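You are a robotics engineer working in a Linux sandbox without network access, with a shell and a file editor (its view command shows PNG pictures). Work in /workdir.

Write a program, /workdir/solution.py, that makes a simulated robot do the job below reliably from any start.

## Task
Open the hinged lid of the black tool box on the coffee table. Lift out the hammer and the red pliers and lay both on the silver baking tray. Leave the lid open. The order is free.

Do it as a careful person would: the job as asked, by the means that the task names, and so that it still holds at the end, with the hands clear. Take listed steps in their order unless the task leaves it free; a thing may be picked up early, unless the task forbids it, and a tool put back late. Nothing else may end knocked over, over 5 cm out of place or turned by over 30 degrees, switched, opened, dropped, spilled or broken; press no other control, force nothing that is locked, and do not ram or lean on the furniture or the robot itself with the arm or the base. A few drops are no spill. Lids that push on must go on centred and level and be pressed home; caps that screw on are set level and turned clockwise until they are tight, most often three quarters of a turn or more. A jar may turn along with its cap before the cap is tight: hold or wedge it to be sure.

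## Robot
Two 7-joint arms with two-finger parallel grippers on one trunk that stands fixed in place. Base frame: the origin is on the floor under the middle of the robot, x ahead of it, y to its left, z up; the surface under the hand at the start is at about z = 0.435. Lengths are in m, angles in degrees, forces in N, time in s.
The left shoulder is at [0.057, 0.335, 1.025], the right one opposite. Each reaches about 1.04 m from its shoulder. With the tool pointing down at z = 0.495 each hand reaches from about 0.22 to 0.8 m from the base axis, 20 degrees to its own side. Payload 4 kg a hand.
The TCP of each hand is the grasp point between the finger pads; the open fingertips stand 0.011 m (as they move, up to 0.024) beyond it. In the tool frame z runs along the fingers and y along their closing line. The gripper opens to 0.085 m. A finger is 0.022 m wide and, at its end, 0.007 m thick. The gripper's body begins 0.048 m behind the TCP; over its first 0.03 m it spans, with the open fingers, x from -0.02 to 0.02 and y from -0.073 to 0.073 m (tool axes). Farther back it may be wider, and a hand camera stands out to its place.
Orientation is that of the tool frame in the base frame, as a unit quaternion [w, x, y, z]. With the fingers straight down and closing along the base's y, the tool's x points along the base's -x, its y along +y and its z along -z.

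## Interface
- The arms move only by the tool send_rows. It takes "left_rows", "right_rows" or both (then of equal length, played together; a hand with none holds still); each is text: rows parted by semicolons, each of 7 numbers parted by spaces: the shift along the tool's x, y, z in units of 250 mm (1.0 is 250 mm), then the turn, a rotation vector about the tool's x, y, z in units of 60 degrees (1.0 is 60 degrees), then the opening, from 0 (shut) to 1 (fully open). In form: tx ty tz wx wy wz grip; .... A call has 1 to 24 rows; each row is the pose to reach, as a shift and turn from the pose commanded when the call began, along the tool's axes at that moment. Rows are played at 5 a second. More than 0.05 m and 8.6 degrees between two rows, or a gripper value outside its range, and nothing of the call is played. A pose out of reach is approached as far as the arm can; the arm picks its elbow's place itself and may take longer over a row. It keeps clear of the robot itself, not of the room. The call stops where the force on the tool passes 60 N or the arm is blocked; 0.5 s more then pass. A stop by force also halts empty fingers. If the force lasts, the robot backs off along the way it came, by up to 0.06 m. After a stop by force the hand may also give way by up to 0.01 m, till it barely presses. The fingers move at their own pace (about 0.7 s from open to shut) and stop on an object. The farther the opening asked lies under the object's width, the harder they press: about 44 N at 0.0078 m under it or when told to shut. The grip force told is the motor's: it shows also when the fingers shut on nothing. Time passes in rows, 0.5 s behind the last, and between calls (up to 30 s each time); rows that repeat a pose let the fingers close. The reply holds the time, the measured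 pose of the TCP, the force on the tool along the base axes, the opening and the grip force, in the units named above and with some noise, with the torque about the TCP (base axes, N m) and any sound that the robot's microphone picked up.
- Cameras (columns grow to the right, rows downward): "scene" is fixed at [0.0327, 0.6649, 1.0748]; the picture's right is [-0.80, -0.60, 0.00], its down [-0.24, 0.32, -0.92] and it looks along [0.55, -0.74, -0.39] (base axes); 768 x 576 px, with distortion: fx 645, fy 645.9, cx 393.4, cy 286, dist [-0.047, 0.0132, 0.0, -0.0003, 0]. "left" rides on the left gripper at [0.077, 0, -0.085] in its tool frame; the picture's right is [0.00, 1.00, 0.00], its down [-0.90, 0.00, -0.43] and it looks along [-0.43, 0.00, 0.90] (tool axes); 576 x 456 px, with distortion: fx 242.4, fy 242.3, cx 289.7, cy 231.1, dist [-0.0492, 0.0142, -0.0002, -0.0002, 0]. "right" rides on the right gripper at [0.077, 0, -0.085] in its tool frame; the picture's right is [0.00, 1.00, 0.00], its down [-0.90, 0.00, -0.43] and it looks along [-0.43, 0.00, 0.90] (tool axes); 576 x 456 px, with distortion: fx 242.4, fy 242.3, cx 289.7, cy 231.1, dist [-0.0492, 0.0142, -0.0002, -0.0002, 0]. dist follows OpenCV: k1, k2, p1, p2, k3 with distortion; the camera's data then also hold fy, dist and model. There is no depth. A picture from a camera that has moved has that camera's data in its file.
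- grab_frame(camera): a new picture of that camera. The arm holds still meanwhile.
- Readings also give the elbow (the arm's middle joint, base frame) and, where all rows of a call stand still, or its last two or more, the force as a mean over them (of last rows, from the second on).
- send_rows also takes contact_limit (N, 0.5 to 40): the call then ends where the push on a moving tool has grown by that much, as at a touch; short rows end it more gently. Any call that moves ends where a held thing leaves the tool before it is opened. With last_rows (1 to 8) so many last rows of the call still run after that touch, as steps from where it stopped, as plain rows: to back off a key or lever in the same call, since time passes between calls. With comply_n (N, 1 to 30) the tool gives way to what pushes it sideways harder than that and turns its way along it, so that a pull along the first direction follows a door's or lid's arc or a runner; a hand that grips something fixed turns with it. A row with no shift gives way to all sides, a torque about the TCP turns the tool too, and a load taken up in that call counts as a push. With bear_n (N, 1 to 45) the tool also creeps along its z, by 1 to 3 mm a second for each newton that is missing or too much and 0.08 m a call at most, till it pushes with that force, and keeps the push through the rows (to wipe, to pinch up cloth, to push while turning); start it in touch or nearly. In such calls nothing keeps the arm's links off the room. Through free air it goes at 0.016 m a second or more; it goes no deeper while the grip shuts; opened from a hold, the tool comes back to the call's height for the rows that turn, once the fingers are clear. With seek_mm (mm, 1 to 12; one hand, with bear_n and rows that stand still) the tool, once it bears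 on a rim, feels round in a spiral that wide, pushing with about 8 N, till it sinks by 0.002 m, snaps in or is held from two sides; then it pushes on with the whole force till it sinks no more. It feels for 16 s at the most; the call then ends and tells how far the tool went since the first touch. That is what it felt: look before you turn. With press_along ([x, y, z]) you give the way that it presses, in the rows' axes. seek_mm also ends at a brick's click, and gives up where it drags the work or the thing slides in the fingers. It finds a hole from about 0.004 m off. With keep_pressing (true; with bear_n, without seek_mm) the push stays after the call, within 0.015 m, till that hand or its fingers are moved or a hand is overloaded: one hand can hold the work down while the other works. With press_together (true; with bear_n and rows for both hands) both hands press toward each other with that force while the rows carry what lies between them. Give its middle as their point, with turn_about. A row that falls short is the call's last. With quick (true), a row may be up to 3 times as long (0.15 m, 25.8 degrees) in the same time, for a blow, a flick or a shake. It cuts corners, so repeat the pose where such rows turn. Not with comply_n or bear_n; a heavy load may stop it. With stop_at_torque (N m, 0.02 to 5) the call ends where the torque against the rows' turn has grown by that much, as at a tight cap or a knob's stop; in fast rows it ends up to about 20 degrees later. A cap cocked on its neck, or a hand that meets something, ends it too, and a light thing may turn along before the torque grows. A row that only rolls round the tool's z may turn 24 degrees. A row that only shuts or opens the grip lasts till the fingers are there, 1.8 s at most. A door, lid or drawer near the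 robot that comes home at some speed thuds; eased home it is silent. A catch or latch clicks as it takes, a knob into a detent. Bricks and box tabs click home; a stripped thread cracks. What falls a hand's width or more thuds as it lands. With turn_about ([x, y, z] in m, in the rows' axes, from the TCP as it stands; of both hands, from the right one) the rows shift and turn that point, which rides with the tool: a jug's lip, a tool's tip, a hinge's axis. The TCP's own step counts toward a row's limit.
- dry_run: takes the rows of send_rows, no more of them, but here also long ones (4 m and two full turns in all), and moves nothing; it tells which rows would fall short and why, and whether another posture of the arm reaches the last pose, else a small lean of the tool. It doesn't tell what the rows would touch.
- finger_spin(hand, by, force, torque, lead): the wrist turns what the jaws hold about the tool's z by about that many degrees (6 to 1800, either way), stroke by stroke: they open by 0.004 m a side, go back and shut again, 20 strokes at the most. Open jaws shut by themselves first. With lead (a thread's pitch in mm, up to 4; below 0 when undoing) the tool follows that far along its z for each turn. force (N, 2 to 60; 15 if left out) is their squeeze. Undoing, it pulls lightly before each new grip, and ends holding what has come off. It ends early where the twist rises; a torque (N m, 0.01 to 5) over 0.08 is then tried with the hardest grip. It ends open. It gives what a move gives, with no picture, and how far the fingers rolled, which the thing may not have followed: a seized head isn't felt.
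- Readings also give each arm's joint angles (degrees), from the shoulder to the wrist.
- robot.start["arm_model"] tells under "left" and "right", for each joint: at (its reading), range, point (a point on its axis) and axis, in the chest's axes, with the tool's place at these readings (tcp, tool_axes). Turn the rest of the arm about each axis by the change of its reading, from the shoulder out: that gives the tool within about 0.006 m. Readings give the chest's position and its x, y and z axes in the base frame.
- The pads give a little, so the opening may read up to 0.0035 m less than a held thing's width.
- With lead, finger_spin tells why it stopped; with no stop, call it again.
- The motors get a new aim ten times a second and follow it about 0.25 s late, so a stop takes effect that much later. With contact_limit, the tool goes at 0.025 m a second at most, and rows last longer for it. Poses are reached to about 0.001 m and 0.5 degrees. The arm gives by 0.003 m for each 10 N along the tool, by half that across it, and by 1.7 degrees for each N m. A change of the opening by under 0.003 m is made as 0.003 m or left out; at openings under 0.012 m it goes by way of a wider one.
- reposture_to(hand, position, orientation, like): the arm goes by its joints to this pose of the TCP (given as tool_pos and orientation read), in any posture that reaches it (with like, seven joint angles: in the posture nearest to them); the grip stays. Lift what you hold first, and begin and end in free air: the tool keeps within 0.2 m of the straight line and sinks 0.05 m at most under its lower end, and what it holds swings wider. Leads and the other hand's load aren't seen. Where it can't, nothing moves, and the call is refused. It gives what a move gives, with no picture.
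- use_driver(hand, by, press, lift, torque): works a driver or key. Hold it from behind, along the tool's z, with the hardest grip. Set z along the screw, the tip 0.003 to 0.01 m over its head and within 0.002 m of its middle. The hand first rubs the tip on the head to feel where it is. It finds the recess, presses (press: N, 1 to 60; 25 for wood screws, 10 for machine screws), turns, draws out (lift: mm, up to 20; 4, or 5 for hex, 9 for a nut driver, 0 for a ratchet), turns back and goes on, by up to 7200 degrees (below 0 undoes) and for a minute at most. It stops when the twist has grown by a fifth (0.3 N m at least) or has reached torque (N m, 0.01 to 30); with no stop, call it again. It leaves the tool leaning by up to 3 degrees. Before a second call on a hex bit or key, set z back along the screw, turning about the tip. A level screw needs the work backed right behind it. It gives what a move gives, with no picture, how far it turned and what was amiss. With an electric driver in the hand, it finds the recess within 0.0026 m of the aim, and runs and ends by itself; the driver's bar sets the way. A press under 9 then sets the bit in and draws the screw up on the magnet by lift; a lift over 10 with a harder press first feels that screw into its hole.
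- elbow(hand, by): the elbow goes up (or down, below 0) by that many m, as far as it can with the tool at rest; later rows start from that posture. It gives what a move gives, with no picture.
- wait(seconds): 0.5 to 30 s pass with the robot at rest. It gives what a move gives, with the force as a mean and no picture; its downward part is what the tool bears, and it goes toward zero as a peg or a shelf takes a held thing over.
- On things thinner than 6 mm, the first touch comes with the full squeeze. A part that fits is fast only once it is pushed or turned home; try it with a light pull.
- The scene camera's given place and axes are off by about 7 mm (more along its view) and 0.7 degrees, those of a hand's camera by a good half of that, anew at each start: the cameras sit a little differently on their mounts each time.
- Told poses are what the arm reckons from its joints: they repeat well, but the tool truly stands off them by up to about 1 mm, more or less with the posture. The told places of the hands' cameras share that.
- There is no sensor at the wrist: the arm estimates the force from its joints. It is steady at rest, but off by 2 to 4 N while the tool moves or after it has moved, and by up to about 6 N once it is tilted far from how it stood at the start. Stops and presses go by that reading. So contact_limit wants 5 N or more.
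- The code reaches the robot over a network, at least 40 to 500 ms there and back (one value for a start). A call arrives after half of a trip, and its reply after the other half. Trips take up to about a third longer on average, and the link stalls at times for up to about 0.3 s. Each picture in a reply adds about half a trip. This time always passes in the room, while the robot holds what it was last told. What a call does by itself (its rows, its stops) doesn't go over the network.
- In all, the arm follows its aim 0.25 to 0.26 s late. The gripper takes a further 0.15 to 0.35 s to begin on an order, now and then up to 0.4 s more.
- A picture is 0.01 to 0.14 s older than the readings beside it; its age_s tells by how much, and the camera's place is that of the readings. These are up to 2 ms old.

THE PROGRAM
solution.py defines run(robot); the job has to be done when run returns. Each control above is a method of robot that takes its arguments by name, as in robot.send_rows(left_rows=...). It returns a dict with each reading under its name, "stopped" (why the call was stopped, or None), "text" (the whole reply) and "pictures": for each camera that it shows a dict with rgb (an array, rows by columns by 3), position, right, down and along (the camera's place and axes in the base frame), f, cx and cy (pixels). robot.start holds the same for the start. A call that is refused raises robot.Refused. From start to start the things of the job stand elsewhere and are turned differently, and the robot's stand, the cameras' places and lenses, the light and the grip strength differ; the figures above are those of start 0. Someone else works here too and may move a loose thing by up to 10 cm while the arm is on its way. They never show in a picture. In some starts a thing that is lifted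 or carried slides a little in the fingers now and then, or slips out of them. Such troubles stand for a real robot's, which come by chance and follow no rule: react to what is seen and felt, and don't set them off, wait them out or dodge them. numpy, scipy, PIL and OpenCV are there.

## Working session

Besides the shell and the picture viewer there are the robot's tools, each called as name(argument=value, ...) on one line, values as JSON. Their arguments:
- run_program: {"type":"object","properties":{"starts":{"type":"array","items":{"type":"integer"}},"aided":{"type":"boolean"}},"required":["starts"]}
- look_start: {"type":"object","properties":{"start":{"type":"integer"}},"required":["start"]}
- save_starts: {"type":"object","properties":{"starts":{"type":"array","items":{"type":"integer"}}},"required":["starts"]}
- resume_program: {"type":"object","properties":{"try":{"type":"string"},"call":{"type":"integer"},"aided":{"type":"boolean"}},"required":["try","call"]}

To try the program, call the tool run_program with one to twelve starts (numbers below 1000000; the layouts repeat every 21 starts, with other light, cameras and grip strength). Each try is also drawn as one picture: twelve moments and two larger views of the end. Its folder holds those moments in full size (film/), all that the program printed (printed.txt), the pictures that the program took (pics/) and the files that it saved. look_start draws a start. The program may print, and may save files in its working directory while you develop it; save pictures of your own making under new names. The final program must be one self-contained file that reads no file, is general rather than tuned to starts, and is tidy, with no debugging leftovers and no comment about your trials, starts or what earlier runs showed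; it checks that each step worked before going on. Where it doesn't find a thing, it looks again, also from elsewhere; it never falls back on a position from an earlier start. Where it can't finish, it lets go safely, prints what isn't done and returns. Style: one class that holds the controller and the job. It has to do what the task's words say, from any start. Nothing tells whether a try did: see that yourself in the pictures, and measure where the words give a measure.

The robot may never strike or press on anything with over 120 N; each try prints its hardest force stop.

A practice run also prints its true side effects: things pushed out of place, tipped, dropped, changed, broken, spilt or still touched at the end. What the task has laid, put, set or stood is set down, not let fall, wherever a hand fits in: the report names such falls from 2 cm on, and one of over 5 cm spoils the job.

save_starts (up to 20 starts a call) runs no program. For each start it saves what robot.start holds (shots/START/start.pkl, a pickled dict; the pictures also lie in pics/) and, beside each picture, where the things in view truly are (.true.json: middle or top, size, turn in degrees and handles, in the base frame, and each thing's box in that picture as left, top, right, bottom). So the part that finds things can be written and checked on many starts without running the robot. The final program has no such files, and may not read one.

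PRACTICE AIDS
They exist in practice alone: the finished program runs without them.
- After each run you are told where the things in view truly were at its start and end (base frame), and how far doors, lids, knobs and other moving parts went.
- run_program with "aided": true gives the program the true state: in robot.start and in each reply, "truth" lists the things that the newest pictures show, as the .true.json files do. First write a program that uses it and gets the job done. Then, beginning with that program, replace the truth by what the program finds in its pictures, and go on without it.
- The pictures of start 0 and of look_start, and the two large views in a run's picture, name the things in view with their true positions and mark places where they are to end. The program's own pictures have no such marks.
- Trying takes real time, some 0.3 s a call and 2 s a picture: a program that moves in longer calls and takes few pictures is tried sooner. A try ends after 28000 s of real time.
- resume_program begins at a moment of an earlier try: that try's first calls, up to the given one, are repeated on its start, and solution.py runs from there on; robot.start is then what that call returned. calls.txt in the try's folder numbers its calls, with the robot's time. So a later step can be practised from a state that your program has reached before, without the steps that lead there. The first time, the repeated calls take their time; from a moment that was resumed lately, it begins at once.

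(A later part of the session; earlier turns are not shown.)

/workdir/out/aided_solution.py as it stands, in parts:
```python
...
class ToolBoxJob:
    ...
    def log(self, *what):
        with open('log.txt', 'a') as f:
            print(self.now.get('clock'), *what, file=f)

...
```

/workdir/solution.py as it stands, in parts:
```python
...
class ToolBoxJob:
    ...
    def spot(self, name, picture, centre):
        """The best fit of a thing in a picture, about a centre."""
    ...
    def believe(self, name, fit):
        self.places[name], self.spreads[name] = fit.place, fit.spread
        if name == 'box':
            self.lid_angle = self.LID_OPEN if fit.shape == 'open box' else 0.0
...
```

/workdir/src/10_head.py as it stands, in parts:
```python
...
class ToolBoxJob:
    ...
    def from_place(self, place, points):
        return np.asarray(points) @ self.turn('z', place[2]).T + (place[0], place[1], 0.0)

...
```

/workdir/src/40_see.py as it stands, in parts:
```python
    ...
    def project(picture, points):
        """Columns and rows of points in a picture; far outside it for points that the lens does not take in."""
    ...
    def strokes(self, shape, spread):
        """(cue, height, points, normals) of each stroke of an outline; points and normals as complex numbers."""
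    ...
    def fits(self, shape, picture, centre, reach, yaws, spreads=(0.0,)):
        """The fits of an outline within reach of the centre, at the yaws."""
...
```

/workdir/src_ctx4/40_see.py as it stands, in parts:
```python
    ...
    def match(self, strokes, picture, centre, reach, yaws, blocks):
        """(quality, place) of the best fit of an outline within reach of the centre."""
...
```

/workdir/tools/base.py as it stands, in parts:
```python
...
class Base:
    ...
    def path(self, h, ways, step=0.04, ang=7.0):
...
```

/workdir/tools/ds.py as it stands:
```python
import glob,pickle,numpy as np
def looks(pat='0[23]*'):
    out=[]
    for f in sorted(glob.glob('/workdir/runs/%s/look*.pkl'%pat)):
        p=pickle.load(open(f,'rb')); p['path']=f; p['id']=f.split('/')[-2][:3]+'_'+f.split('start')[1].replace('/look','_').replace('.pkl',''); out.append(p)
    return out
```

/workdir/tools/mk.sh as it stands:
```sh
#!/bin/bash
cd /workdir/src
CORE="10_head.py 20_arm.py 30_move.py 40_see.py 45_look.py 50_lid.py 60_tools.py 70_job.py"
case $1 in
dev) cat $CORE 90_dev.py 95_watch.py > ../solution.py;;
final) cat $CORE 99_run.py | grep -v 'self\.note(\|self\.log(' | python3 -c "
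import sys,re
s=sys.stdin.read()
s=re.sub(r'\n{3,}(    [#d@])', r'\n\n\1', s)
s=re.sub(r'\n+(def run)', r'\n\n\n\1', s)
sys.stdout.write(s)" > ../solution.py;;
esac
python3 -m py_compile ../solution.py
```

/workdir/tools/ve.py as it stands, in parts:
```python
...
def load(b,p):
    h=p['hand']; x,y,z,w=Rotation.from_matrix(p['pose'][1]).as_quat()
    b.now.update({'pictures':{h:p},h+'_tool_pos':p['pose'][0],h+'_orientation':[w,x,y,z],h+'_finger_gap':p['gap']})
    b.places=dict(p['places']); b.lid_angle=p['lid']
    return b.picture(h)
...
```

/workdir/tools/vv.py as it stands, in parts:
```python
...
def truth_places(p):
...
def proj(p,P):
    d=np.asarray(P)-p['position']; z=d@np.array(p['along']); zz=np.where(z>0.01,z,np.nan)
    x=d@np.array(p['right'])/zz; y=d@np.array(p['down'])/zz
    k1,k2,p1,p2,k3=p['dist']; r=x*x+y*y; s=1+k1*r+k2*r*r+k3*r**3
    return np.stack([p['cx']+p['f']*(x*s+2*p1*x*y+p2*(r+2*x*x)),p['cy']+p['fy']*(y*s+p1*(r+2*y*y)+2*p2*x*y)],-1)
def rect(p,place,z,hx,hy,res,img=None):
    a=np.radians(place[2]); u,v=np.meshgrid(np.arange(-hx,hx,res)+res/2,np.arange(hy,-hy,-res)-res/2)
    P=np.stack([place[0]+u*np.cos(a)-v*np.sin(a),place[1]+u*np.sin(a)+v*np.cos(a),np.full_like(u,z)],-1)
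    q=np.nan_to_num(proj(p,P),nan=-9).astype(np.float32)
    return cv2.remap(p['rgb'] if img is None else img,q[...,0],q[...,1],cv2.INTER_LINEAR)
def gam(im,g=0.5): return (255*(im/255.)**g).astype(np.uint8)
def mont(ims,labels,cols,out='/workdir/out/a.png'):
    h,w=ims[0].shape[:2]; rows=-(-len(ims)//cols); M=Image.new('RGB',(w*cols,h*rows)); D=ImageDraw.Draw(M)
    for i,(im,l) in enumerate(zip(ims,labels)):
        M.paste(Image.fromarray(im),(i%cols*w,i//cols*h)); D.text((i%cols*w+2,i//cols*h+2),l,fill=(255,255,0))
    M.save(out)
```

View /workdir/out/m177.jpg

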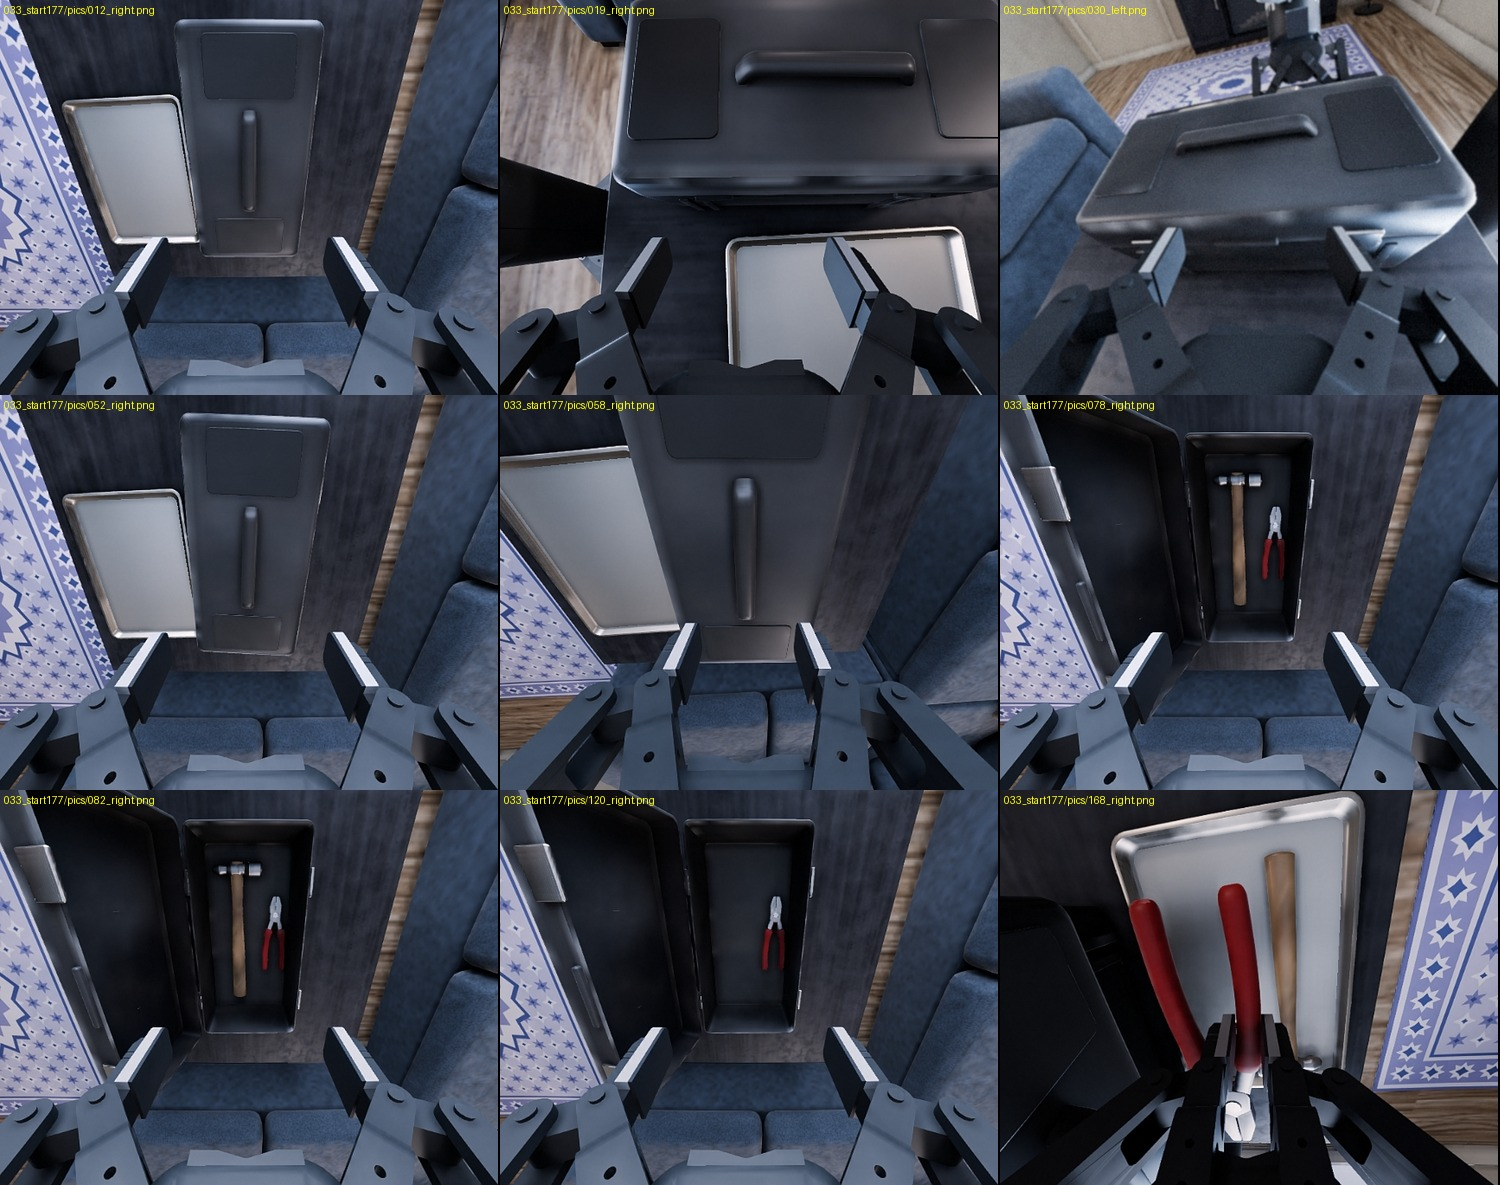

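```bash
cd /workdir; cat runs/033_start177/pics/052_right.json; echo; cat > tools/z1.py <<'E'
import sys,json,glob,numpy as np,multiprocessing as mp
from PIL import Image
ns={}; exec(open('/workdir/solution.py').read(),ns); J=ns['ToolBoxJob']
def pic(f):
    p=json.load(open(f)); p={k:(np.array(v) if isinstance(v,list) else v) for k,v in p.items()}
    p['rgb']=np.array(Image.open(f[:-4]+'png').convert('RGB')); p['shades']=np.log(p['rgb'].astype(np.float32)+12); p['fingers']=[]
    return p
def one(d):
    b=J.__new__(J); b.places={}; b.spreads={}; b.lid_angle=0; out=[]
    for f in sorted(glob.glob(d+'/pics/*_*.json')):
        if '000_' in f: continue
        p=pic(f)
        if p['position'][2]<0.9: continue
        c=p['position']+p['along']*0; c=np.array([0.57,0.1,0]) if 'box' not in b.places else b.places['box']
        fit=b.spot('box',p,c)
        if fit.whole>1.2:
            b.believe('box',fit); out.append('%s %s %s'%(f.split('/')[-1][:5],'O' if 'open' in fit.shape else 'S',(fit.place*(1000,1000,1)).round(1).tolist()))
        if sum(' O ' in o for o in out)>=2: break
    return d[-12:]+' '+' | '.join(out)
if __name__=='__main__':
    with mp.Pool(2) as P: print('\n'.join(P.map(one,sorted(glob.glob('/workdir/runs/%s_start*'%sys.argv[1])),1)))
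E
python3 tools/z1.py 033
```

```text
{"position": [0.3678, 0.1061, 0.9549], "right": [-0.0035, 1.0, 0.0019], "down": [0.9018, 0.0024, 0.4322], "along": [0.4322, 0.0033, -0.9018], "f": 242.4, "cx": 289.7, "cy": 231.1, "fy": 242.3, "dist": [-0.0492, 0.0142, -0.0002, -0.0002, 0], "model": "radial", "age_s": 0.119}
033_start166 012_l S [681.8, 61.7, -0.4] | 055_l S [682.8, 57.2, -1.8] | 084_l O [677.9, 53.3, -2.0] | 089_l O [678.1, 53.9, -2.0]
033_start167 012_r S [425.9, 63.7, 0.2] | 051_r S [429.4, 61.2, -1.3] | 077_r O [394.0, 61.6, -0.8] | 081_r O [392.8, 61.4, -0.8]
033_start168 013_l S [409.0, 56.0, -0.0] | 054_r S [412.9, 61.5, -2.0] | 080_r O [404.6, 61.4, -2.2] | 084_r O [404.2, 61.4, -2.3]
033_start169 012_l S [577.4, 114.2, -0.4] | 056_l S [583.4, 110.6, -1.4] | 086_l O [576.7, 111.8, -1.1] | 090_l O [576.6, 111.9, -1.3]
033_start170 013_l S [572.9, 58.2, -0.2] | 051_r S [575.8, 64.1, -0.1] | 088_r S [573.7, 65.6, -2.8] | 112_r O [572.7, 67.9, -3.0] | 116_r O [572.6, 67.8, -3.0]
033_start171 012_l S [575.1, 106.3, -0.2] | 056_l S [578.6, 104.5, -2.3]
033_start172 012_l S [693.0, 58.7, 0.1] | 054_l S [697.7, 52.3, -0.8]
033_start173 012_l S [675.3, 58.6, -0.3] | 055_l S [681.1, 52.1, -1.7] | 085_l O [672.6, 54.1, -1.6] | 090_l O [672.5, 54.2, -1.5]
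033_start174 012_l S [643.0, 113.7, -0.2] | 054_l S [648.6, 111.4, -2.6] | 085_l O [641.8, 114.2, -2.5] | 089_l O [642.0, 114.7, -2.5]
033_start175 012_l S [569.5, 167.8, -0.3] | 055_l S [574.2, 164.1, -2.1]
033_start176 012_l S [687.3, 59.9, -0.4] | 055_l S [685.2, 58.2, -2.2] | 084_l O [684.0, 59.6, -2.1] | 089_l O [684.0, 59.8, -2.2]
033_start177 012_r S [469.0, 106.0, 0.0] | 052_r S [470.0, 104.6, -2.1] | 078_r O [485.2, 108.5, 0.5] | 082_r O [485.3, 107.5, 0.0]
```

```bash
cd /workdir; sed -n 40,72p runs/033_start177/calls.txt | cut -c1-200
```

```text
40 94.2 s send_rows
41 96.9 s reposture_to
42 97.3 s dry_run
43 98.7 s send_rows
44 99.0 s grab_frame
45 100.7 s send_rows
46 104.5 s send_rows
47 106.4 s send_rows
48 108.9 s send_rows
49 111.7 s send_rows
50 114.3 s send_rows
51 116.9 s send_rows
52 119.1 s send_rows
53 120.9 s send_rows
54 123.4 s send_rows
55 125.6 s send_rows
56 135.1 s reposture_to
57 135.4 s dry_run
58 137.0 s send_rows
59 137.3 s grab_frame
60 140.6 s reposture_to
61 140.9 s dry_run
62 142.0 s send_rows
63 142.3 s grab_frame
64 161.4 s reposture_to
65 161.8 s dry_run
66 163.3 s send_rows
67 165.5 s send_rows
68 165.8 s grab_frame
69 171.7 s send_rows
70 174.2 s send_rows
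71 176.2 s send_rows
72 176.5 s grab_frame
```

```bash
cd /workdir; cat > tools/z2.py <<'E'
import sys; sys.path.insert(0,'/workdir/tools')
from z1 import *
import cv2
def draw(b,p,fit,col,im):
    for cue,h,pts,n in b.strokes(fit.shape,fit.spread):
        P=b.from_place(fit.place,np.c_[pts.real,pts.imag,np.full(len(pts),h)])
        c,r=b.project(p,P); cv2.polylines(im,[np.int32(np.c_[c,r]*2+0.5)],False,col,1)
if __name__=='__main__':
    f=sys.argv[1]; p=pic(f); b=J.__new__(J); b.places={'box':np.array(eval(sys.argv[2]))}; b.spreads={}; b.lid_angle=0
    last=b.places['box']; fits=sorted(b.fits('open box',p,last,0.12,last[2]+np.arange(-60,61,2)),key=lambda f:-f.whole)
    im=cv2.resize(((p['rgb']/255.)**0.6*255).astype(np.uint8),None,fx=2,fy=2)
    for x in fits: print(x)
    draw(b,p,fits[0],(255,0,0),im); draw(b,p,fits[0]._replace(place=last),(0,255,0),im)
    Image.fromarray(im).save('/workdir/out/z2.png')
E
python3 tools/z2.py runs/033_start167/pics/077_right.json "[0.426,0.061,-1.0]"; tools/mk.sh dev
```

```text
Fit(whole=np.float64(1.225037282910482), part=np.float64(1.1759404723420421), shape='open box', place=array([ 0.42732298,  0.06088445, -1.09854038]), spread=0.0)
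Fit(whole=np.float64(1.1833820336960494), part=np.float64(1.142139400270856), shape='open box', place=array([ 0.39403785,  0.06171121, -0.74470628]), spread=0.0)
Fit(whole=np.float64(1.1546336170529878), part=np.float64(1.1313200696106631), shape='open box', place=array([ 0.41506503,  0.0611614 , -1.07628686]), spread=0.0)
Fit(whole=np.float64(0.4599388919551507), part=np.float64(0.5457759794207776), shape='open box', place=array([ 0.38751759,  0.07273857, -6.47656521]), spread=0.0)
Fit(whole=np.float64(0.30533914410135476), part=np.float64(0.47361090130893946), shape='open box', place=array([0.44190523, 0.07270139, 4.89917093]), spread=0.0)
```

View /workdir/out/z2.png

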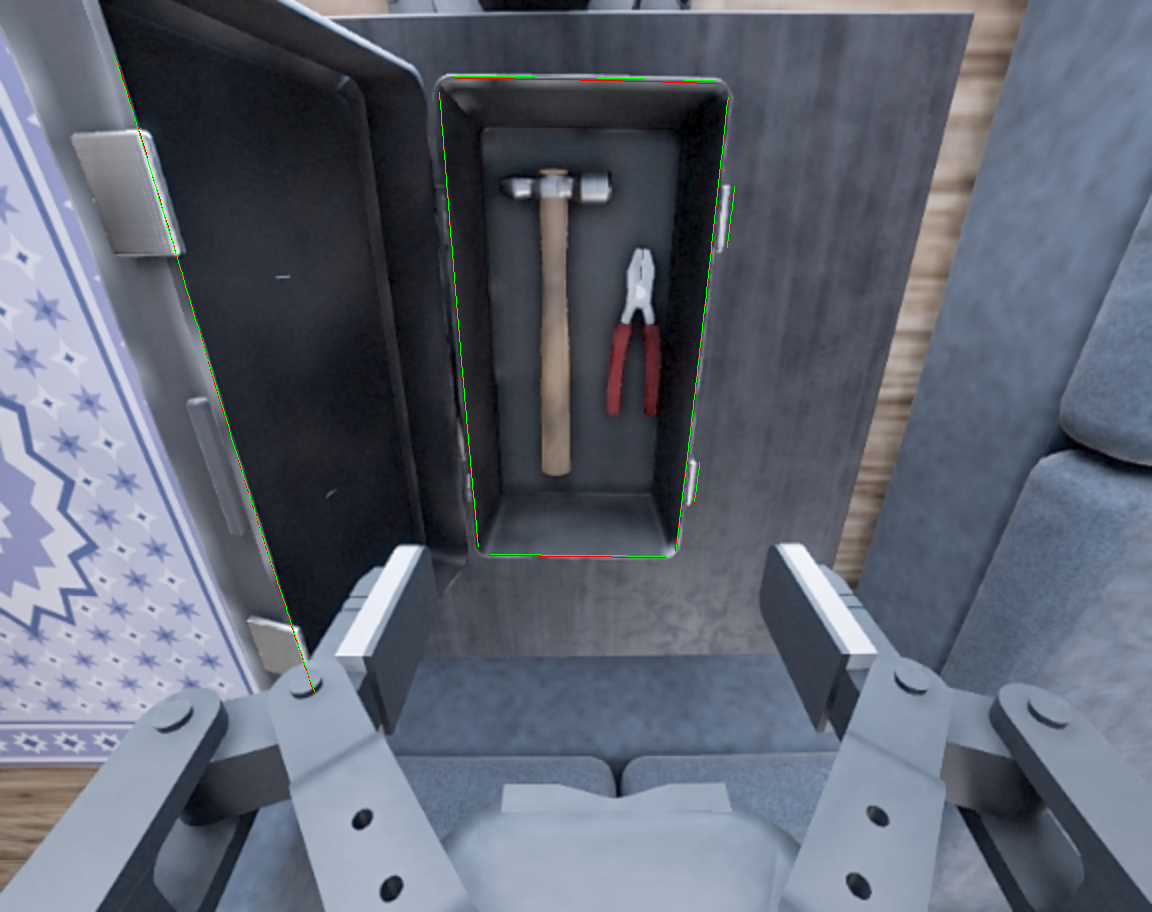

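run_program(starts=[177,167], aided=true)

```text
start 177: the program ran to its end; ended at 428 s after 161 calls; force stops 0; side effects: none; picture: runs/034_start177/film.png
truly, at the start (base frame, m): tool box lid middle [0.467, 0.111, 0.602], turned to -0.0 degrees (shut 0.0, open 105.0); baking tray middle [0.555, -0.169, 0.444], turned 2.0 degrees
truly, at the end (base frame, m): tool box lid middle [0.463, -0.07, 0.652], turned to 105.0 degrees (shut 0.0, open 105.0); hammer middle [0.553, -0.219, 0.455], turned -179.0 degrees; baking tray middle [0.555, -0.169, 0.444], turned 2.0 degrees; pliers middle [0.589, -0.134, 0.447], turned -177.0 degrees
truly, parts that move: tool box lid turns from 0 (shut) to 105 (open) degrees: -0 at the start, -0 to 105 on the way, 105 at the end
Done.

start 167: the program ran to its end; ended at 409 s after 174 calls; force stops 0; side effects: none; picture: runs/034_start167/film.png
truly, at the start (base frame, m): tool box lid middle [0.424, 0.061, 0.602], turned to -0.0 degrees (shut 0.0, open 105.0); baking tray middle [0.402, -0.23, 0.444], turned 7.0 degrees
truly, at the end (base frame, m): tool box lid middle [0.424, -0.118, 0.652], turned to 105.0 degrees (shut 0.0, open 105.0); hammer middle [0.404, -0.278, 0.455], turned -173.0 degrees; baking tray middle [0.402, -0.23, 0.444], turned 7.0 degrees; pliers middle [0.364, -0.188, 0.447], turned -173.0 degrees
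truly, parts that move: tool box lid turns from 0 (shut) to 105 (open) degrees: -0 at the start, -0 to 105 on the way, 105 at the end
Done.
```

```bash
cd /workdir; cat > solution.py <<'E'
def run(robot):
    n = robot.start
    print({k: v for k, v in n.items() if k.startswith('right') or k in ('clock', 'stopped')})
    for cam in ('scene', 'right'):
        r = robot.grab_frame(camera=cam)
        print([(t['name'], t['centre'], t.get('yaw')) for t in r['truth'] if 'box' in t['name']])
E
grep -n "bar\|swung\|choose" runs/034_start177/log.txt | cut -c1-250 | head -20
```

```text
5:0.0 choose right 0.1 0.09 [-0.0, 39.0, -30.0, 90.0, 22.0, 56.0, 143.0]
7:9.1 choose right 0.18 0.15 [34.0, 49.0, -30.0, 70.0, 24.0, 67.0, 115.0]
8:9.1 choose left 0.17 0.0 [-20.0, 18.0, 10.0, 101.0, -4.0, 61.0, -148.0]
11:21.6 choose right 0.29 0.15 [-12.0, 36.0, -45.0, 122.0, -24.0, 17.0, 88.0]
13:39.6 choose left 1.07 -0.17 [-72.0, 79.0, -75.0, 119.0, -159.0, -34.0, -86.0]
17:80.7 choose right 0.12 0.08 [34.0, 49.0, -30.0, 70.0, 24.0, 67.0, 115.0]
18:80.7 choose left 0.21 0.0 [-74.0, 39.0, -75.0, 99.0, -141.0, -73.0, -11.0]
21:95.1 choose right 0.37 0.06 [47.0, 41.0, -10.0, 83.0, 20.0, 50.0, 111.0]
23:106.8 bar right [0.445, 0.1071, 0.6462] F [1.8, 3.7, 1.1] T [-0.13, 0.49, -0.04] gap 0.0221 
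24:109.0 bar up right [0.4442, 0.0963, 0.6575] F [0.6, 5.1, 2.2] T [-0.2, 0.58, 0.14] gap 0.0221 [1.8 3.7 1.1] 
25:119.1 swung right [0.4363, -0.1022, 0.6477] F [-0.9, 4.6, -7.0] T [0.46, 0.07, 0.3] gap 0.0221 
26:125.4 choose right 0.28 0.14 [34.0, 50.0, -30.0, 69.0, 25.0, 67.0, 116.0]
29:137.9 choose right 0.0 0.0 [33.0, 49.0, -30.0, 70.0, 24.0, 67.0, 116.0]
34:142.7 choose right 2.53 1.6 [43.0, 44.0, -30.0, 83.0, -145.0, -66.0, 94.0]
42:215.1 choose right 0.18 0.04 [-0.0, 40.0, -30.0, 90.0, 22.0, 56.0, 143.0]
45:226.3 choose right 0.17 0.14 [33.0, 49.0, -30.0, 71.0, 24.0, 66.0, 116.0]
49:232.1 choose left 2.04 1.67 [13.0, 44.0, -30.0, 84.0, -152.0, -73.0, -41.0]
50:232.1 choose right 0.29 0.0 [-73.0, 39.0, -75.0, 100.0, -141.0, -73.0, -11.0]
57:294.4 choose left 0.13 0.05 [2.0, 39.0, -45.0, 100.0, -147.0, -55.0, -60.0]
61:299.3 choose right 1.36 0.97 [26.0, 54.0, -30.0, 61.0, 21.0, 64.0, -63.0]
```

resume_program(try="033_start177", call=48, aided=true)

```text
start 177: the program ran to its end; ended at 110 s after 2 calls; force stops 0; side effects: tool box lid is still touched; picture: runs/035_start177/film.png
truly, at the start (base frame, m): tool box lid middle [0.467, 0.111, 0.602], turned to -0.0 degrees (shut 0.0, open 105.0); baking tray middle [0.555, -0.169, 0.444], turned 2.0 degrees
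truly, at the end (base frame, m): tool box lid middle [0.47, 0.103, 0.618], turned to 8.8 degrees (shut 0.0, open 105.0); baking tray middle [0.555, -0.169, 0.444], turned 2.0 degrees; tool box middle [0.47, 0.11, 0.496], turned 178.0 degrees
truly, parts that move: tool box lid turns from 0 (shut) to 105 (open) degrees: -0 at the start, -0 to 8.9 on the way, 8.8 at the end
{'stopped': None, 'clock': 108.9, 'right_tool_pos': [0.4446, 0.0967, 0.6574], 'right_orientation': [0.107, 0.027, 0.991, 0.077], 'right_force': [0.9, 3.5, -2.8], 'right_ft_torque': [-0.02, 0.38, 0.17], 'right_finger_gap': 0.0221, 'right_gripper_force': 44.8, 'right_joint angles': [48.5, 59.3, -2.5, 95.2, 29.5, 12.4, 99.3], 'right_elbow': [0.3039, -0.0631, 1.2402], "right joints allow a turn about the tool's z of": [360.0, -110.0]}
[('tool box lid', [0.47, 0.103, 0.618], None), ('tool box', [0.47, 0.11, 0.496], 178.0)]
[('tool box lid', [0.47, 0.103, 0.618], None), ('tool box', [0.47, 0.11, 0.496], 178.0)]
```

resume_program(try="033_start177", call=50, aided=true)

```text
start 177: the program ran to its end; ended at 115 s after 2 calls; force stops 0; side effects: tool box lid is still touched; picture: runs/036_start177/film.png
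truly, at the start (base frame, m): tool box lid middle [0.467, 0.111, 0.602], turned to -0.0 degrees (shut 0.0, open 105.0); baking tray middle [0.555, -0.169, 0.444], turned 2.0 degrees
truly, at the end (base frame, m): tool box lid middle [0.466, 0.019, 0.673], turned to 60.2 degrees (shut 0.0, open 105.0); hammer middle [0.469, 0.084, 0.455], turned 178.0 degrees; baking tray middle [0.555, -0.169, 0.444], turned 2.0 degrees; tool box middle [0.47, 0.109, 0.497], turned 178.0 degrees
truly, parts that move: tool box lid turns from 0 (shut) to 105 (open) degrees: -0 at the start, -0 to 60.2 on the way, 60.2 at the end
{'stopped': None, 'clock': 114.3, 'right_tool_pos': [0.4398, -0.0151, 0.6928], 'right_orientation': [0.102, 0.07, 0.861, 0.494], 'right_force': [0.5, 4.3, -8.9], 'right_ft_torque': [0.38, -0.52, 0.05], 'right_finger_gap': 0.0221, 'right_gripper_force': 44.8, 'right_joint angles': [8.6, 73.5, -2.0, 123.9, 56.3, -67.6, 114.9], 'right_elbow': [0.4599, -0.2751, 1.1442], "right joints allow a turn about the tool's z of": [360.0, -100.0]}
[('tool box lid', [0.466, 0.02, 0.673], None), ('tool box', [0.47, 0.109, 0.496], 178.0)]
[('tool box lid', [0.466, 0.02, 0.673], None), ('tool box', [0.47, 0.109, 0.496], 178.0)]
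```

resume_program(try="033_start177", call=52, aided=true)

```text
start 177: the program ran to its end; ended at 120 s after 2 calls; force stops 0; side effects: tool box lid is still touched; picture: runs/037_start177/film.png
truly, at the start (base frame, m): tool box lid middle [0.467, 0.111, 0.602], turned to -0.0 degrees (shut 0.0, open 105.0); baking tray middle [0.555, -0.169, 0.444], turned 2.0 degrees
truly, at the end (base frame, m): tool box lid middle [0.464, -0.065, 0.656], turned to 101.0 degrees (shut 0.0, open 105.0); baking tray middle [0.555, -0.169, 0.444], turned 2.0 degrees; tool box middle [0.47, 0.103, 0.496], turned 178.0 degrees
truly, parts that move: tool box lid turns from 0 (shut) to 105 (open) degrees: -0 at the start, -0 to 101 on the way, 101 at the end
{'stopped': None, 'clock': 119.1, 'right_tool_pos': [0.4368, -0.1037, 0.6473], 'right_orientation': [0.081, 0.096, 0.617, 0.777], 'right_force': [-1.9, 1.6, -6.3], 'right_ft_torque': [0.21, 0.02, 0.13], 'right_finger_gap': 0.0221, 'right_gripper_force': 44.7, 'right_joint angles': [-14.7, 110.1, -2.1, 86.2, 93.7, -100.1, 103.6], 'right_elbow': [0.4409, -0.4351, 0.8802], "right joints allow a turn about the tool's z of": [270.0, -70.0]}
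[('tool box lid', [0.464, -0.065, 0.656], None), ('tool box', [0.47, 0.103, 0.496], 178.0)]
[('tool box lid', [0.464, -0.065, 0.656], None), ('tool box', [0.47, 0.103, 0.496], 178.0)]
```

resume_program(try="033_start177", call=55, aided=true)

```text
start 177: the program ran to its end; ended at 127 s after 2 calls; force stops 0; side effects: none; picture: runs/038_start177/film.png
truly, at the start (base frame, m): tool box lid middle [0.467, 0.111, 0.602], turned to -0.0 degrees (shut 0.0, open 105.0); baking tray middle [0.555, -0.169, 0.444], turned 2.0 degrees
truly, at the end (base frame, m): tool box lid middle [0.463, -0.071, 0.652], turned to 105.0 degrees (shut 0.0, open 105.0); baking tray middle [0.555, -0.169, 0.444], turned 2.0 degrees
truly, parts that move: tool box lid turns from 0 (shut) to 105 (open) degrees: -0 at the start, -0 to 105 on the way, 105 at the end
{'stopped': None, 'clock': 125.6, 'right_tool_pos': [0.419, -0.1701, 0.8709], 'right_orientation': [0.08, 0.096, 0.618, 0.776], 'right_force': [0.0, 1.3, -0.3], 'right_ft_torque': [0.37, -0.04, 0.08], 'right_finger_gap': 0.0451, 'right_gripper_force': 0.0, 'right_joint angles': [-25.4, 79.7, -0.2, 119.3, 104.0, -98.3, 105.9], 'right_elbow': [0.4319, -0.5131, 1.1002], "right joints allow a turn about the tool's z of": [280.0, -70.0]}
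[('tool box lid', [0.463, -0.071, 0.652], None)]
[('tool box lid', [0.463, -0.071, 0.652], None)]
```

resume_program(try="033_start177", call=56, aided=true)

```text
start 177: the program ran to its end; ended at 136 s after 2 calls; force stops 0; side effects: none; picture: runs/039_start177/film.png
truly, at the start (base frame, m): tool box lid middle [0.467, 0.111, 0.602], turned to -0.0 degrees (shut 0.0, open 105.0); baking tray middle [0.555, -0.169, 0.444], turned 2.0 degrees
truly, at the end (base frame, m): tool box lid middle [0.49, -0.064, 0.652], turned to 105.0 degrees (shut 0.0, open 105.0); hammer middle [0.488, 0.086, 0.455], turned -179.0 degrees; baking tray middle [0.555, -0.169, 0.444], turned 2.0 degrees; pliers middle [0.486, 0.178, 0.447], turned -179.0 degrees; tool box middle [0.488, 0.111, 0.496], turned -179.0 degrees
truly, parts that move: tool box lid turns from 0 (shut) to 105 (open) degrees: -0 at the start, -0 to 105 on the way, 105 at the end
{'stopped': None, 'clock': 135.1, 'right_tool_pos': [0.4525, 0.1078, 0.8703], 'right_orientation': [0.001, -0.002, 1.0, -0.001], 'right_force': [0.9, 1.0, 0.5], 'right_ft_torque': [-0.05, 0.26, -0.1], 'right_finger_gap': 0.0451, 'right_gripper_force': 0.0, 'right_joint angles': [33.3, 50.4, -31.2, 68.3, 25.6, 67.9, 115.5], 'right_elbow': [0.3319, -0.1581, 1.2962]}
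[('tool box lid', [0.49, -0.064, 0.652], None), ('tool box', [0.488, 0.111, 0.496], -179.0)]
[('tool box lid', [0.49, -0.064, 0.652], None), ('tool box', [0.488, 0.111, 0.496], -179.0)]
```

```bash
cd /workdir; for r in 031 032 033 034; do for d in runs/${r}_start*; do python3 - "$d" <<'E'
import sys,re
d=sys.argv[1]; L=[l.split() for l in open(d+'/calls.txt') if re.match(r'\d+ ',l)]
t=[float(l[1]) for l in L]; out=[]
for i,l in enumerate(L):
    if l[3]=='reposture_to' and i and t[i]-t[i-1]>7: out.append('%s:%.0f'%(l[0],t[i]-t[i-1]))
print(d[-12:],' '.join(out))
E
done; done; grep -n "125.4\|swung" runs/034_start177/log.txt | cut -c1-200; sed -n 53,58p runs/034_start177/calls.txt
```

```text
031_start150 5:10 12:11 36:7 38:11 43:13 62:10 70:18 93:10 101:18 123:22 137:10 141:12 168:16 170:10 182:18
031_start151 5:12 12:11 14:8 22:9 36:8 43:12 60:9 68:17 91:8 99:22 101:8 116:9 120:22 138:9 142:18 167:9 171:8 183:18
031_start152 5:15 12:11 14:9 22:9 36:8 43:12 45:9 60:20 70:12 95:8 105:20 123:9 127:19 152:9 156:8 172:8
031_start153 12:10 14:8 22:9 36:8 43:13 62:10 70:19 95:11 101:11 105:21 123:11 127:18 152:9 156:9 158:9 162:13 172:9
032_start154 5:10 7:15 12:10 36:7 38:11 43:13 62:12 70:21 118:13 120:10 124:14 146:17 169:10 171:9 175:21 177:10 181:12 183:10 187:8 191:18
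032_start155 5:12 12:11 14:8 22:10 36:12 43:12 45:11 60:14 70:15 72:7 95:9 99:13 105:23 123:9 127:19 152:9 156:18 162:7 164:12 168:8 172:17
032_start156 20:9 56:9 64:21 87:8 95:27 119:13 121:10 133:10 137:19 160:9 164:10 172:8 176:17
032_start157 5:10 12:10 58:8 66:14 97:26 121:17 123:9 146:10 150:10 158:8 162:17
032_start158 5:10 7:15 12:11 36:9 38:11 43:13 62:10 70:19 95:16 99:12 101:15 105:12 127:18 152:10 156:18 158:11 162:13 164:10 168:8 172:17
032_start159 5:12 7:16 12:10 14:7 36:9 38:11 43:12 45:9 60:13 62:11 70:19 95:11 99:13 101:12 105:24 120:10 124:18 143:15 165:22 190:12 194:17 196:10 200:13 202:10 206:7 210:16
032_start160 5:11 12:11 14:9 22:10 36:9 43:12 60:8 70:19 93:7 95:16 99:14 105:14 127:12 143:13 166:8 168:10 172:20 174:10 178:7 180:11 184:8 188:20
032_start161 5:14 7:9 14:8 22:9 36:13 43:12 45:15 60:11 70:19 84:9 88:17 113:11 140:14 142:11 146:14 168:14 170:10 184:7 190:14 192:8 215:9 219:18 225:7 227:14 231:8 235:17
032_start162 5:12 7:12 14:8 22:9 36:12 43:15 45:10 60:11 70:18 96:12 100:14 102:11 106:21 124:9 128:19 148:24 170:15 192:21 217:8 221:17 229:12 233:8 237:16
032_start163 5:10 12:11 14:7 58:9 66:20 89:10 97:28 117:12 121:20 123:9 137:10 141:14 168:10 176:8 180:19
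032_start164 5:11 7:15 12:10 36:9 38:11 43:13 62:12 70:20 94:7 96:16 100:13 102:12 106:18 128:20 153:10 157:19 159:10 163:14 165:11 169:8 173:20
032_start165 5:13 7:16 12:10 14:7 22:9 36:8 43:12 62:10 70:21 95:11 99:14 101:12 105:23 120:10 124:25 136:12 140:21 165:11 169:18 171:12 175:13 177:12 181:8 185:18
033_start166 5:12 12:11 14:9 22:9 36:8 43:12 45:9 60:15 70:13 95:9 105:20 123:9 127:20 152:9 156:10 168:8 172:10
033_start167 5:12 56:8 64:12 95:24 97:9 119:19 139:12 157:16 180:10 184:8 196:17
033_start168 5:12 12:10 14:8 58:9 66:19 90:10 98:18 100:12 122:18 124:10 136:10 140:18 154:11 158:17 172:9 176:10 203:10 211:8 215:17
033_start169 5:10 12:11 36:7 38:12 43:14 62:10 70:18 84:10 88:18 112:11 120:17 142:11 160:19 187:18 199:17
033_start170 12:11 85:10 93:19 116:13 124:18 141:11 145:19 147:12 161:10 165:8 188:11 192:10 204:10
033_start171 5:10 12:11 36:7 38:11 43:13 62:10 70:18 93:10 101:19 123:11 141:15 168:9 176:8 180:17
033_start172 5:12 12:11 14:8 22:9 36:8 43:12 60:9 68:18 92:9 100:24 102:8 120:11 124:22 150:9 154:10 162:8 166:17
033_start173 5:15 12:11 14:9 22:10 36:8 43:13 45:9 60:14 70:13 72:7 97:7 103:13 105:8 128:9 138:23 156:9 160:22 174:7 180:23 198:11 202:18 204:11 227:13 231:10 237:7 243:7 247:10
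033_start174 12:11 14:8 22:10 36:8 43:12 62:12 70:19 96:11 102:12 106:21 124:12 128:20 153:8 157:10 159:10 163:14 173:10
033_start175 5:11 12:10 36:9 38:11 43:12 62:10 70:18 99:12 101:10 105:15 127:19 129:11 156:17 158:10 162:12 164:11 168:8 172:20
033_start176 5:12 12:12 14:8 22:10 36:8 43:12 45:9 60:15 70:12 95:7 99:13 105:24 123:9 127:20 152:9 156:18 162:7 164:11 172:16
033_start177 20:9 56:10 64:19 87:9 95:24 119:13 121:9 144:10 148:8 160:17
034_start167 5:11 56:8 64:10 96:25 98:9 117:17 134:17 157:10 161:8 173:15
034_start177 20:9 56:10 64:18 87:9 95:22 119:12 121:9 144:9 148:8 160:17
25:119.1 swung right [0.4363, -0.1022, 0.6477] F [-0.9, 4.6, -7.0] T [0.46, 0.07, 0.3] gap 0.0221 
26:125.4 choose right 0.28 0.14 [34.0, 50.0, -30.0, 69.0, 25.0, 67.0, 116.0]
53 120.5 s send_rows
54 122.7 s send_rows
55 125.4 s send_rows
56 135.9 s reposture_to
57 136.2 s dry_run
58 137.9 s send_rows
```

```bash
cd /workdir; cp out/final_v1.py solution.py; cat > tools/z3.py <<'E'
import sys,glob,pickle,numpy as np
for d in sorted(sum((glob.glob('/workdir/runs/%s_start*'%r) for r in sys.argv[1:]),[])):
    last={}; out=[]
    for f in sorted(glob.glob(d+'/look*.pkl')):
        p=pickle.load(open(f,'rb'))
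        for t in p['truth'] or []:
            if t['name'] in('tool box','baking tray'):
                v=np.array([t['centre'][0]*1000,t['centre'][1]*1000,t['yaw']]); n=t['name'][-4:]
                if n in last:
                    dv=v-last[n]; dv[2]=(dv[2]+90)%180-90
                    if np.abs(dv[:2]).max()>2.5 or abs(dv[2])>1.5: out.append('%s%s lid%d %s'%(f[-6:-4],n,p['lid'],dv.round().astype(int).tolist()))
                last[n]=v
    print(d[-12:],' | '.join(out))
E
python3 tools/z3.py 031 032 034; ls runs | sed 's/_start.*//' | uniq | tr '\n' ' '; for r in $(ls runs | sed 's/_start.*//' | uniq); do n=$(ls runs/${r}_start*/look*.pkl 2>/dev/null | wc -l); [ $n -gt 0 ] && echo $r $n; done; cat tools/vv.py | head -50
```

```text
031_start150 09 box lid0 [3, 0, -1] | 11 box lid105 [0, -8, 0]
031_start151 09 box lid0 [4, -6, -1] | 11 box lid105 [-1, -3, 0]
031_start152 09 box lid0 [4, -4, -1]
031_start153 09 box lid0 [3, -2, -1] | 11 box lid105 [-1, -3, -1]
032_start154 09 box lid0 [2, 0, -2]
032_start155 09 box lid0 [3, 0, -2] | 11 box lid105 [1, -7, 1]
032_start156 09 box lid0 [2, 1, -2]
032_start157 09 box lid0 [3, -2, -2] | 11 box lid105 [0, -6, 0]
032_start158 09 box lid0 [3, -2, -2] | 11 box lid105 [-1, -3, 0]
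032_start159 09 box lid0 [3, -1, -2]
032_start160 09 box lid0 [3, -2, -1]
032_start161 09 box lid0 [3, 1, -2] | 19tray lid105 [-3, 0, 0]
032_start162 09 box lid0 [3, -3, -2] | 11 box lid105 [0, -7, 0]
032_start163 09 box lid0 [3, -1, -2]
032_start164 09 box lid0 [2, -2, -2] | 11 box lid105 [0, -5, 0]
032_start165 09 box lid0 [3, -1, -2]
034_start167 11 box lid105 [1, -3, 0]
034_start177 09 box lid0 [3, -1, -2] | 11 box lid105 [0, -5, 0]
003 004 005 006 007 008 009 010 011 012 013 014 015 016 017 018 019 020 021 022 023 024 025 026 027 028 029 030 031 032 033 034 035 036 037 038 039 023 37
028 355
030 310
031 106
032 339
034 53
from ds import *
import cv2,sys
from PIL import Image,ImageDraw
def truth_places(p):
    T={t['name']:t for t in p['truth']}; out={}
    wrap=lambda d,P=360:(d+P/2)%P-P/2
    lid,t=T.get('tool box lid'),T.get('tool box')
    if lid:
        yaw=np.degrees(np.arctan2(lid['axis'][1],lid['axis'][0])); a=np.radians(yaw)
        out['box']=np.array([lid['pivot'][0]-0.107*np.sin(a),lid['pivot'][1]+0.107*np.cos(a),yaw]); out['lid']=lid['now']
    elif t: out['box']=np.array([*t['centre'][:2],wrap(t['yaw'],180)])
    for n,k in (('tray','baking tray'),('hammer','hammer'),('pliers','pliers')):
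        t=T.get(k)
        if t:
            pl=np.array([*t['centre'][:2],wrap(t['yaw'],180) if n=='tray' else wrap(t['yaw']+180)])
            if n=='pliers': a=np.radians(pl[2]); pl[:2]+=(0.009*np.sin(a),-0.009*np.cos(a))
            out[n]=pl; out[n+'_z']=t['foot_top_z']
    return out
def proj(p,P):
    d=np.asarray(P)-p['position']; z=d@np.array(p['along']); zz=np.where(z>0.01,z,np.nan)
    x=d@np.array(p['right'])/zz; y=d@np.array(p['down'])/zz
    k1,k2,p1,p2,k3=p['dist']; r=x*x+y*y; s=1+k1*r+k2*r*r+k3*r**3
    return np.stack([p['cx']+p['f']*(x*s+2*p1*x*y+p2*(r+2*x*x)),p['cy']+p['fy']*(y*s+p1*(r+2*y*y)+2*p2*x*y)],-1)
def rect(p,place,z,hx,hy,res,img=None):
    a=np.radians(place[2]); u,v=np.meshgrid(np.arange(-hx,hx,res)+res/2,np.arange(hy,-hy,-res)-res/2)
    P=np.stack([place[0]+u*np.cos(a)-v*np.sin(a),place[1]+u*np.sin(a)+v*np.cos(a),np.full_like(u,z)],-1)
    q=np.nan_to_num(proj(p,P),nan=-9).astype(np.float32)
    return cv2.remap(p['rgb'] if img is None else img,q[...,0],q[...,1],cv2.INTER_LINEAR)
def gam(im,g=0.5): return (255*(im/255.)**g).astype(np.uint8)
def mont(ims,labels,cols,out='/workdir/out/a.png'):
    h,w=ims[0].shape[:2]; rows=-(-len(ims)//cols); M=Image.new('RGB',(w*cols,h*rows)); D=ImageDraw.Draw(M)
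    for i,(im,l) in enumerate(zip(ims,labels)):
        M.paste(Image.fromarray(im),(i%cols*w,i//cols*h)); D.text((i%cols*w+2,i//cols*h+2),l,fill=(255,255,0))
    M.save(out)
```

```bash
cd /workdir/tools; cat > z4.py <<'E'
from vv import *
import glob,pickle
D=[]
for r in ('028','030','031','032','034'):
    for d in sorted(glob.glob('/workdir/runs/%s_start*'%r)):
        n=0
        for f in sorted(glob.glob(d+'/look*.pkl')):
            p=pickle.load(open(f,'rb'))
            if not p.get('truth') or 'box' not in p.get('asked',['box']): continue
            T=truth_places(p)
            if T.get('lid',0)>100 and p['position'][2]>0.9 and 'box' in T:
                c,_=proj(p,[[*T['box'][:2],0.5]])[0],0
                if 200<c[0]<380 and 100<c[1]<260:
                    n+=1
                    if n in(1,3): p['T']=T; p['name']=d[-12:-9]+d[-3:]+f[-6:-4]; D.append(p)
pickle.dump(D,open('/workdir/out/openbox.pkl','wb')); print(len(D))
S=D[::max(1,len(D)//15)][:15]
mont([gam(rect(p,p['T']['box'],0.559,0.24,0.14,0.001)) for p in S],[p['name'] for p in S],3)
E
python3 z4.py
```

```text
84
```

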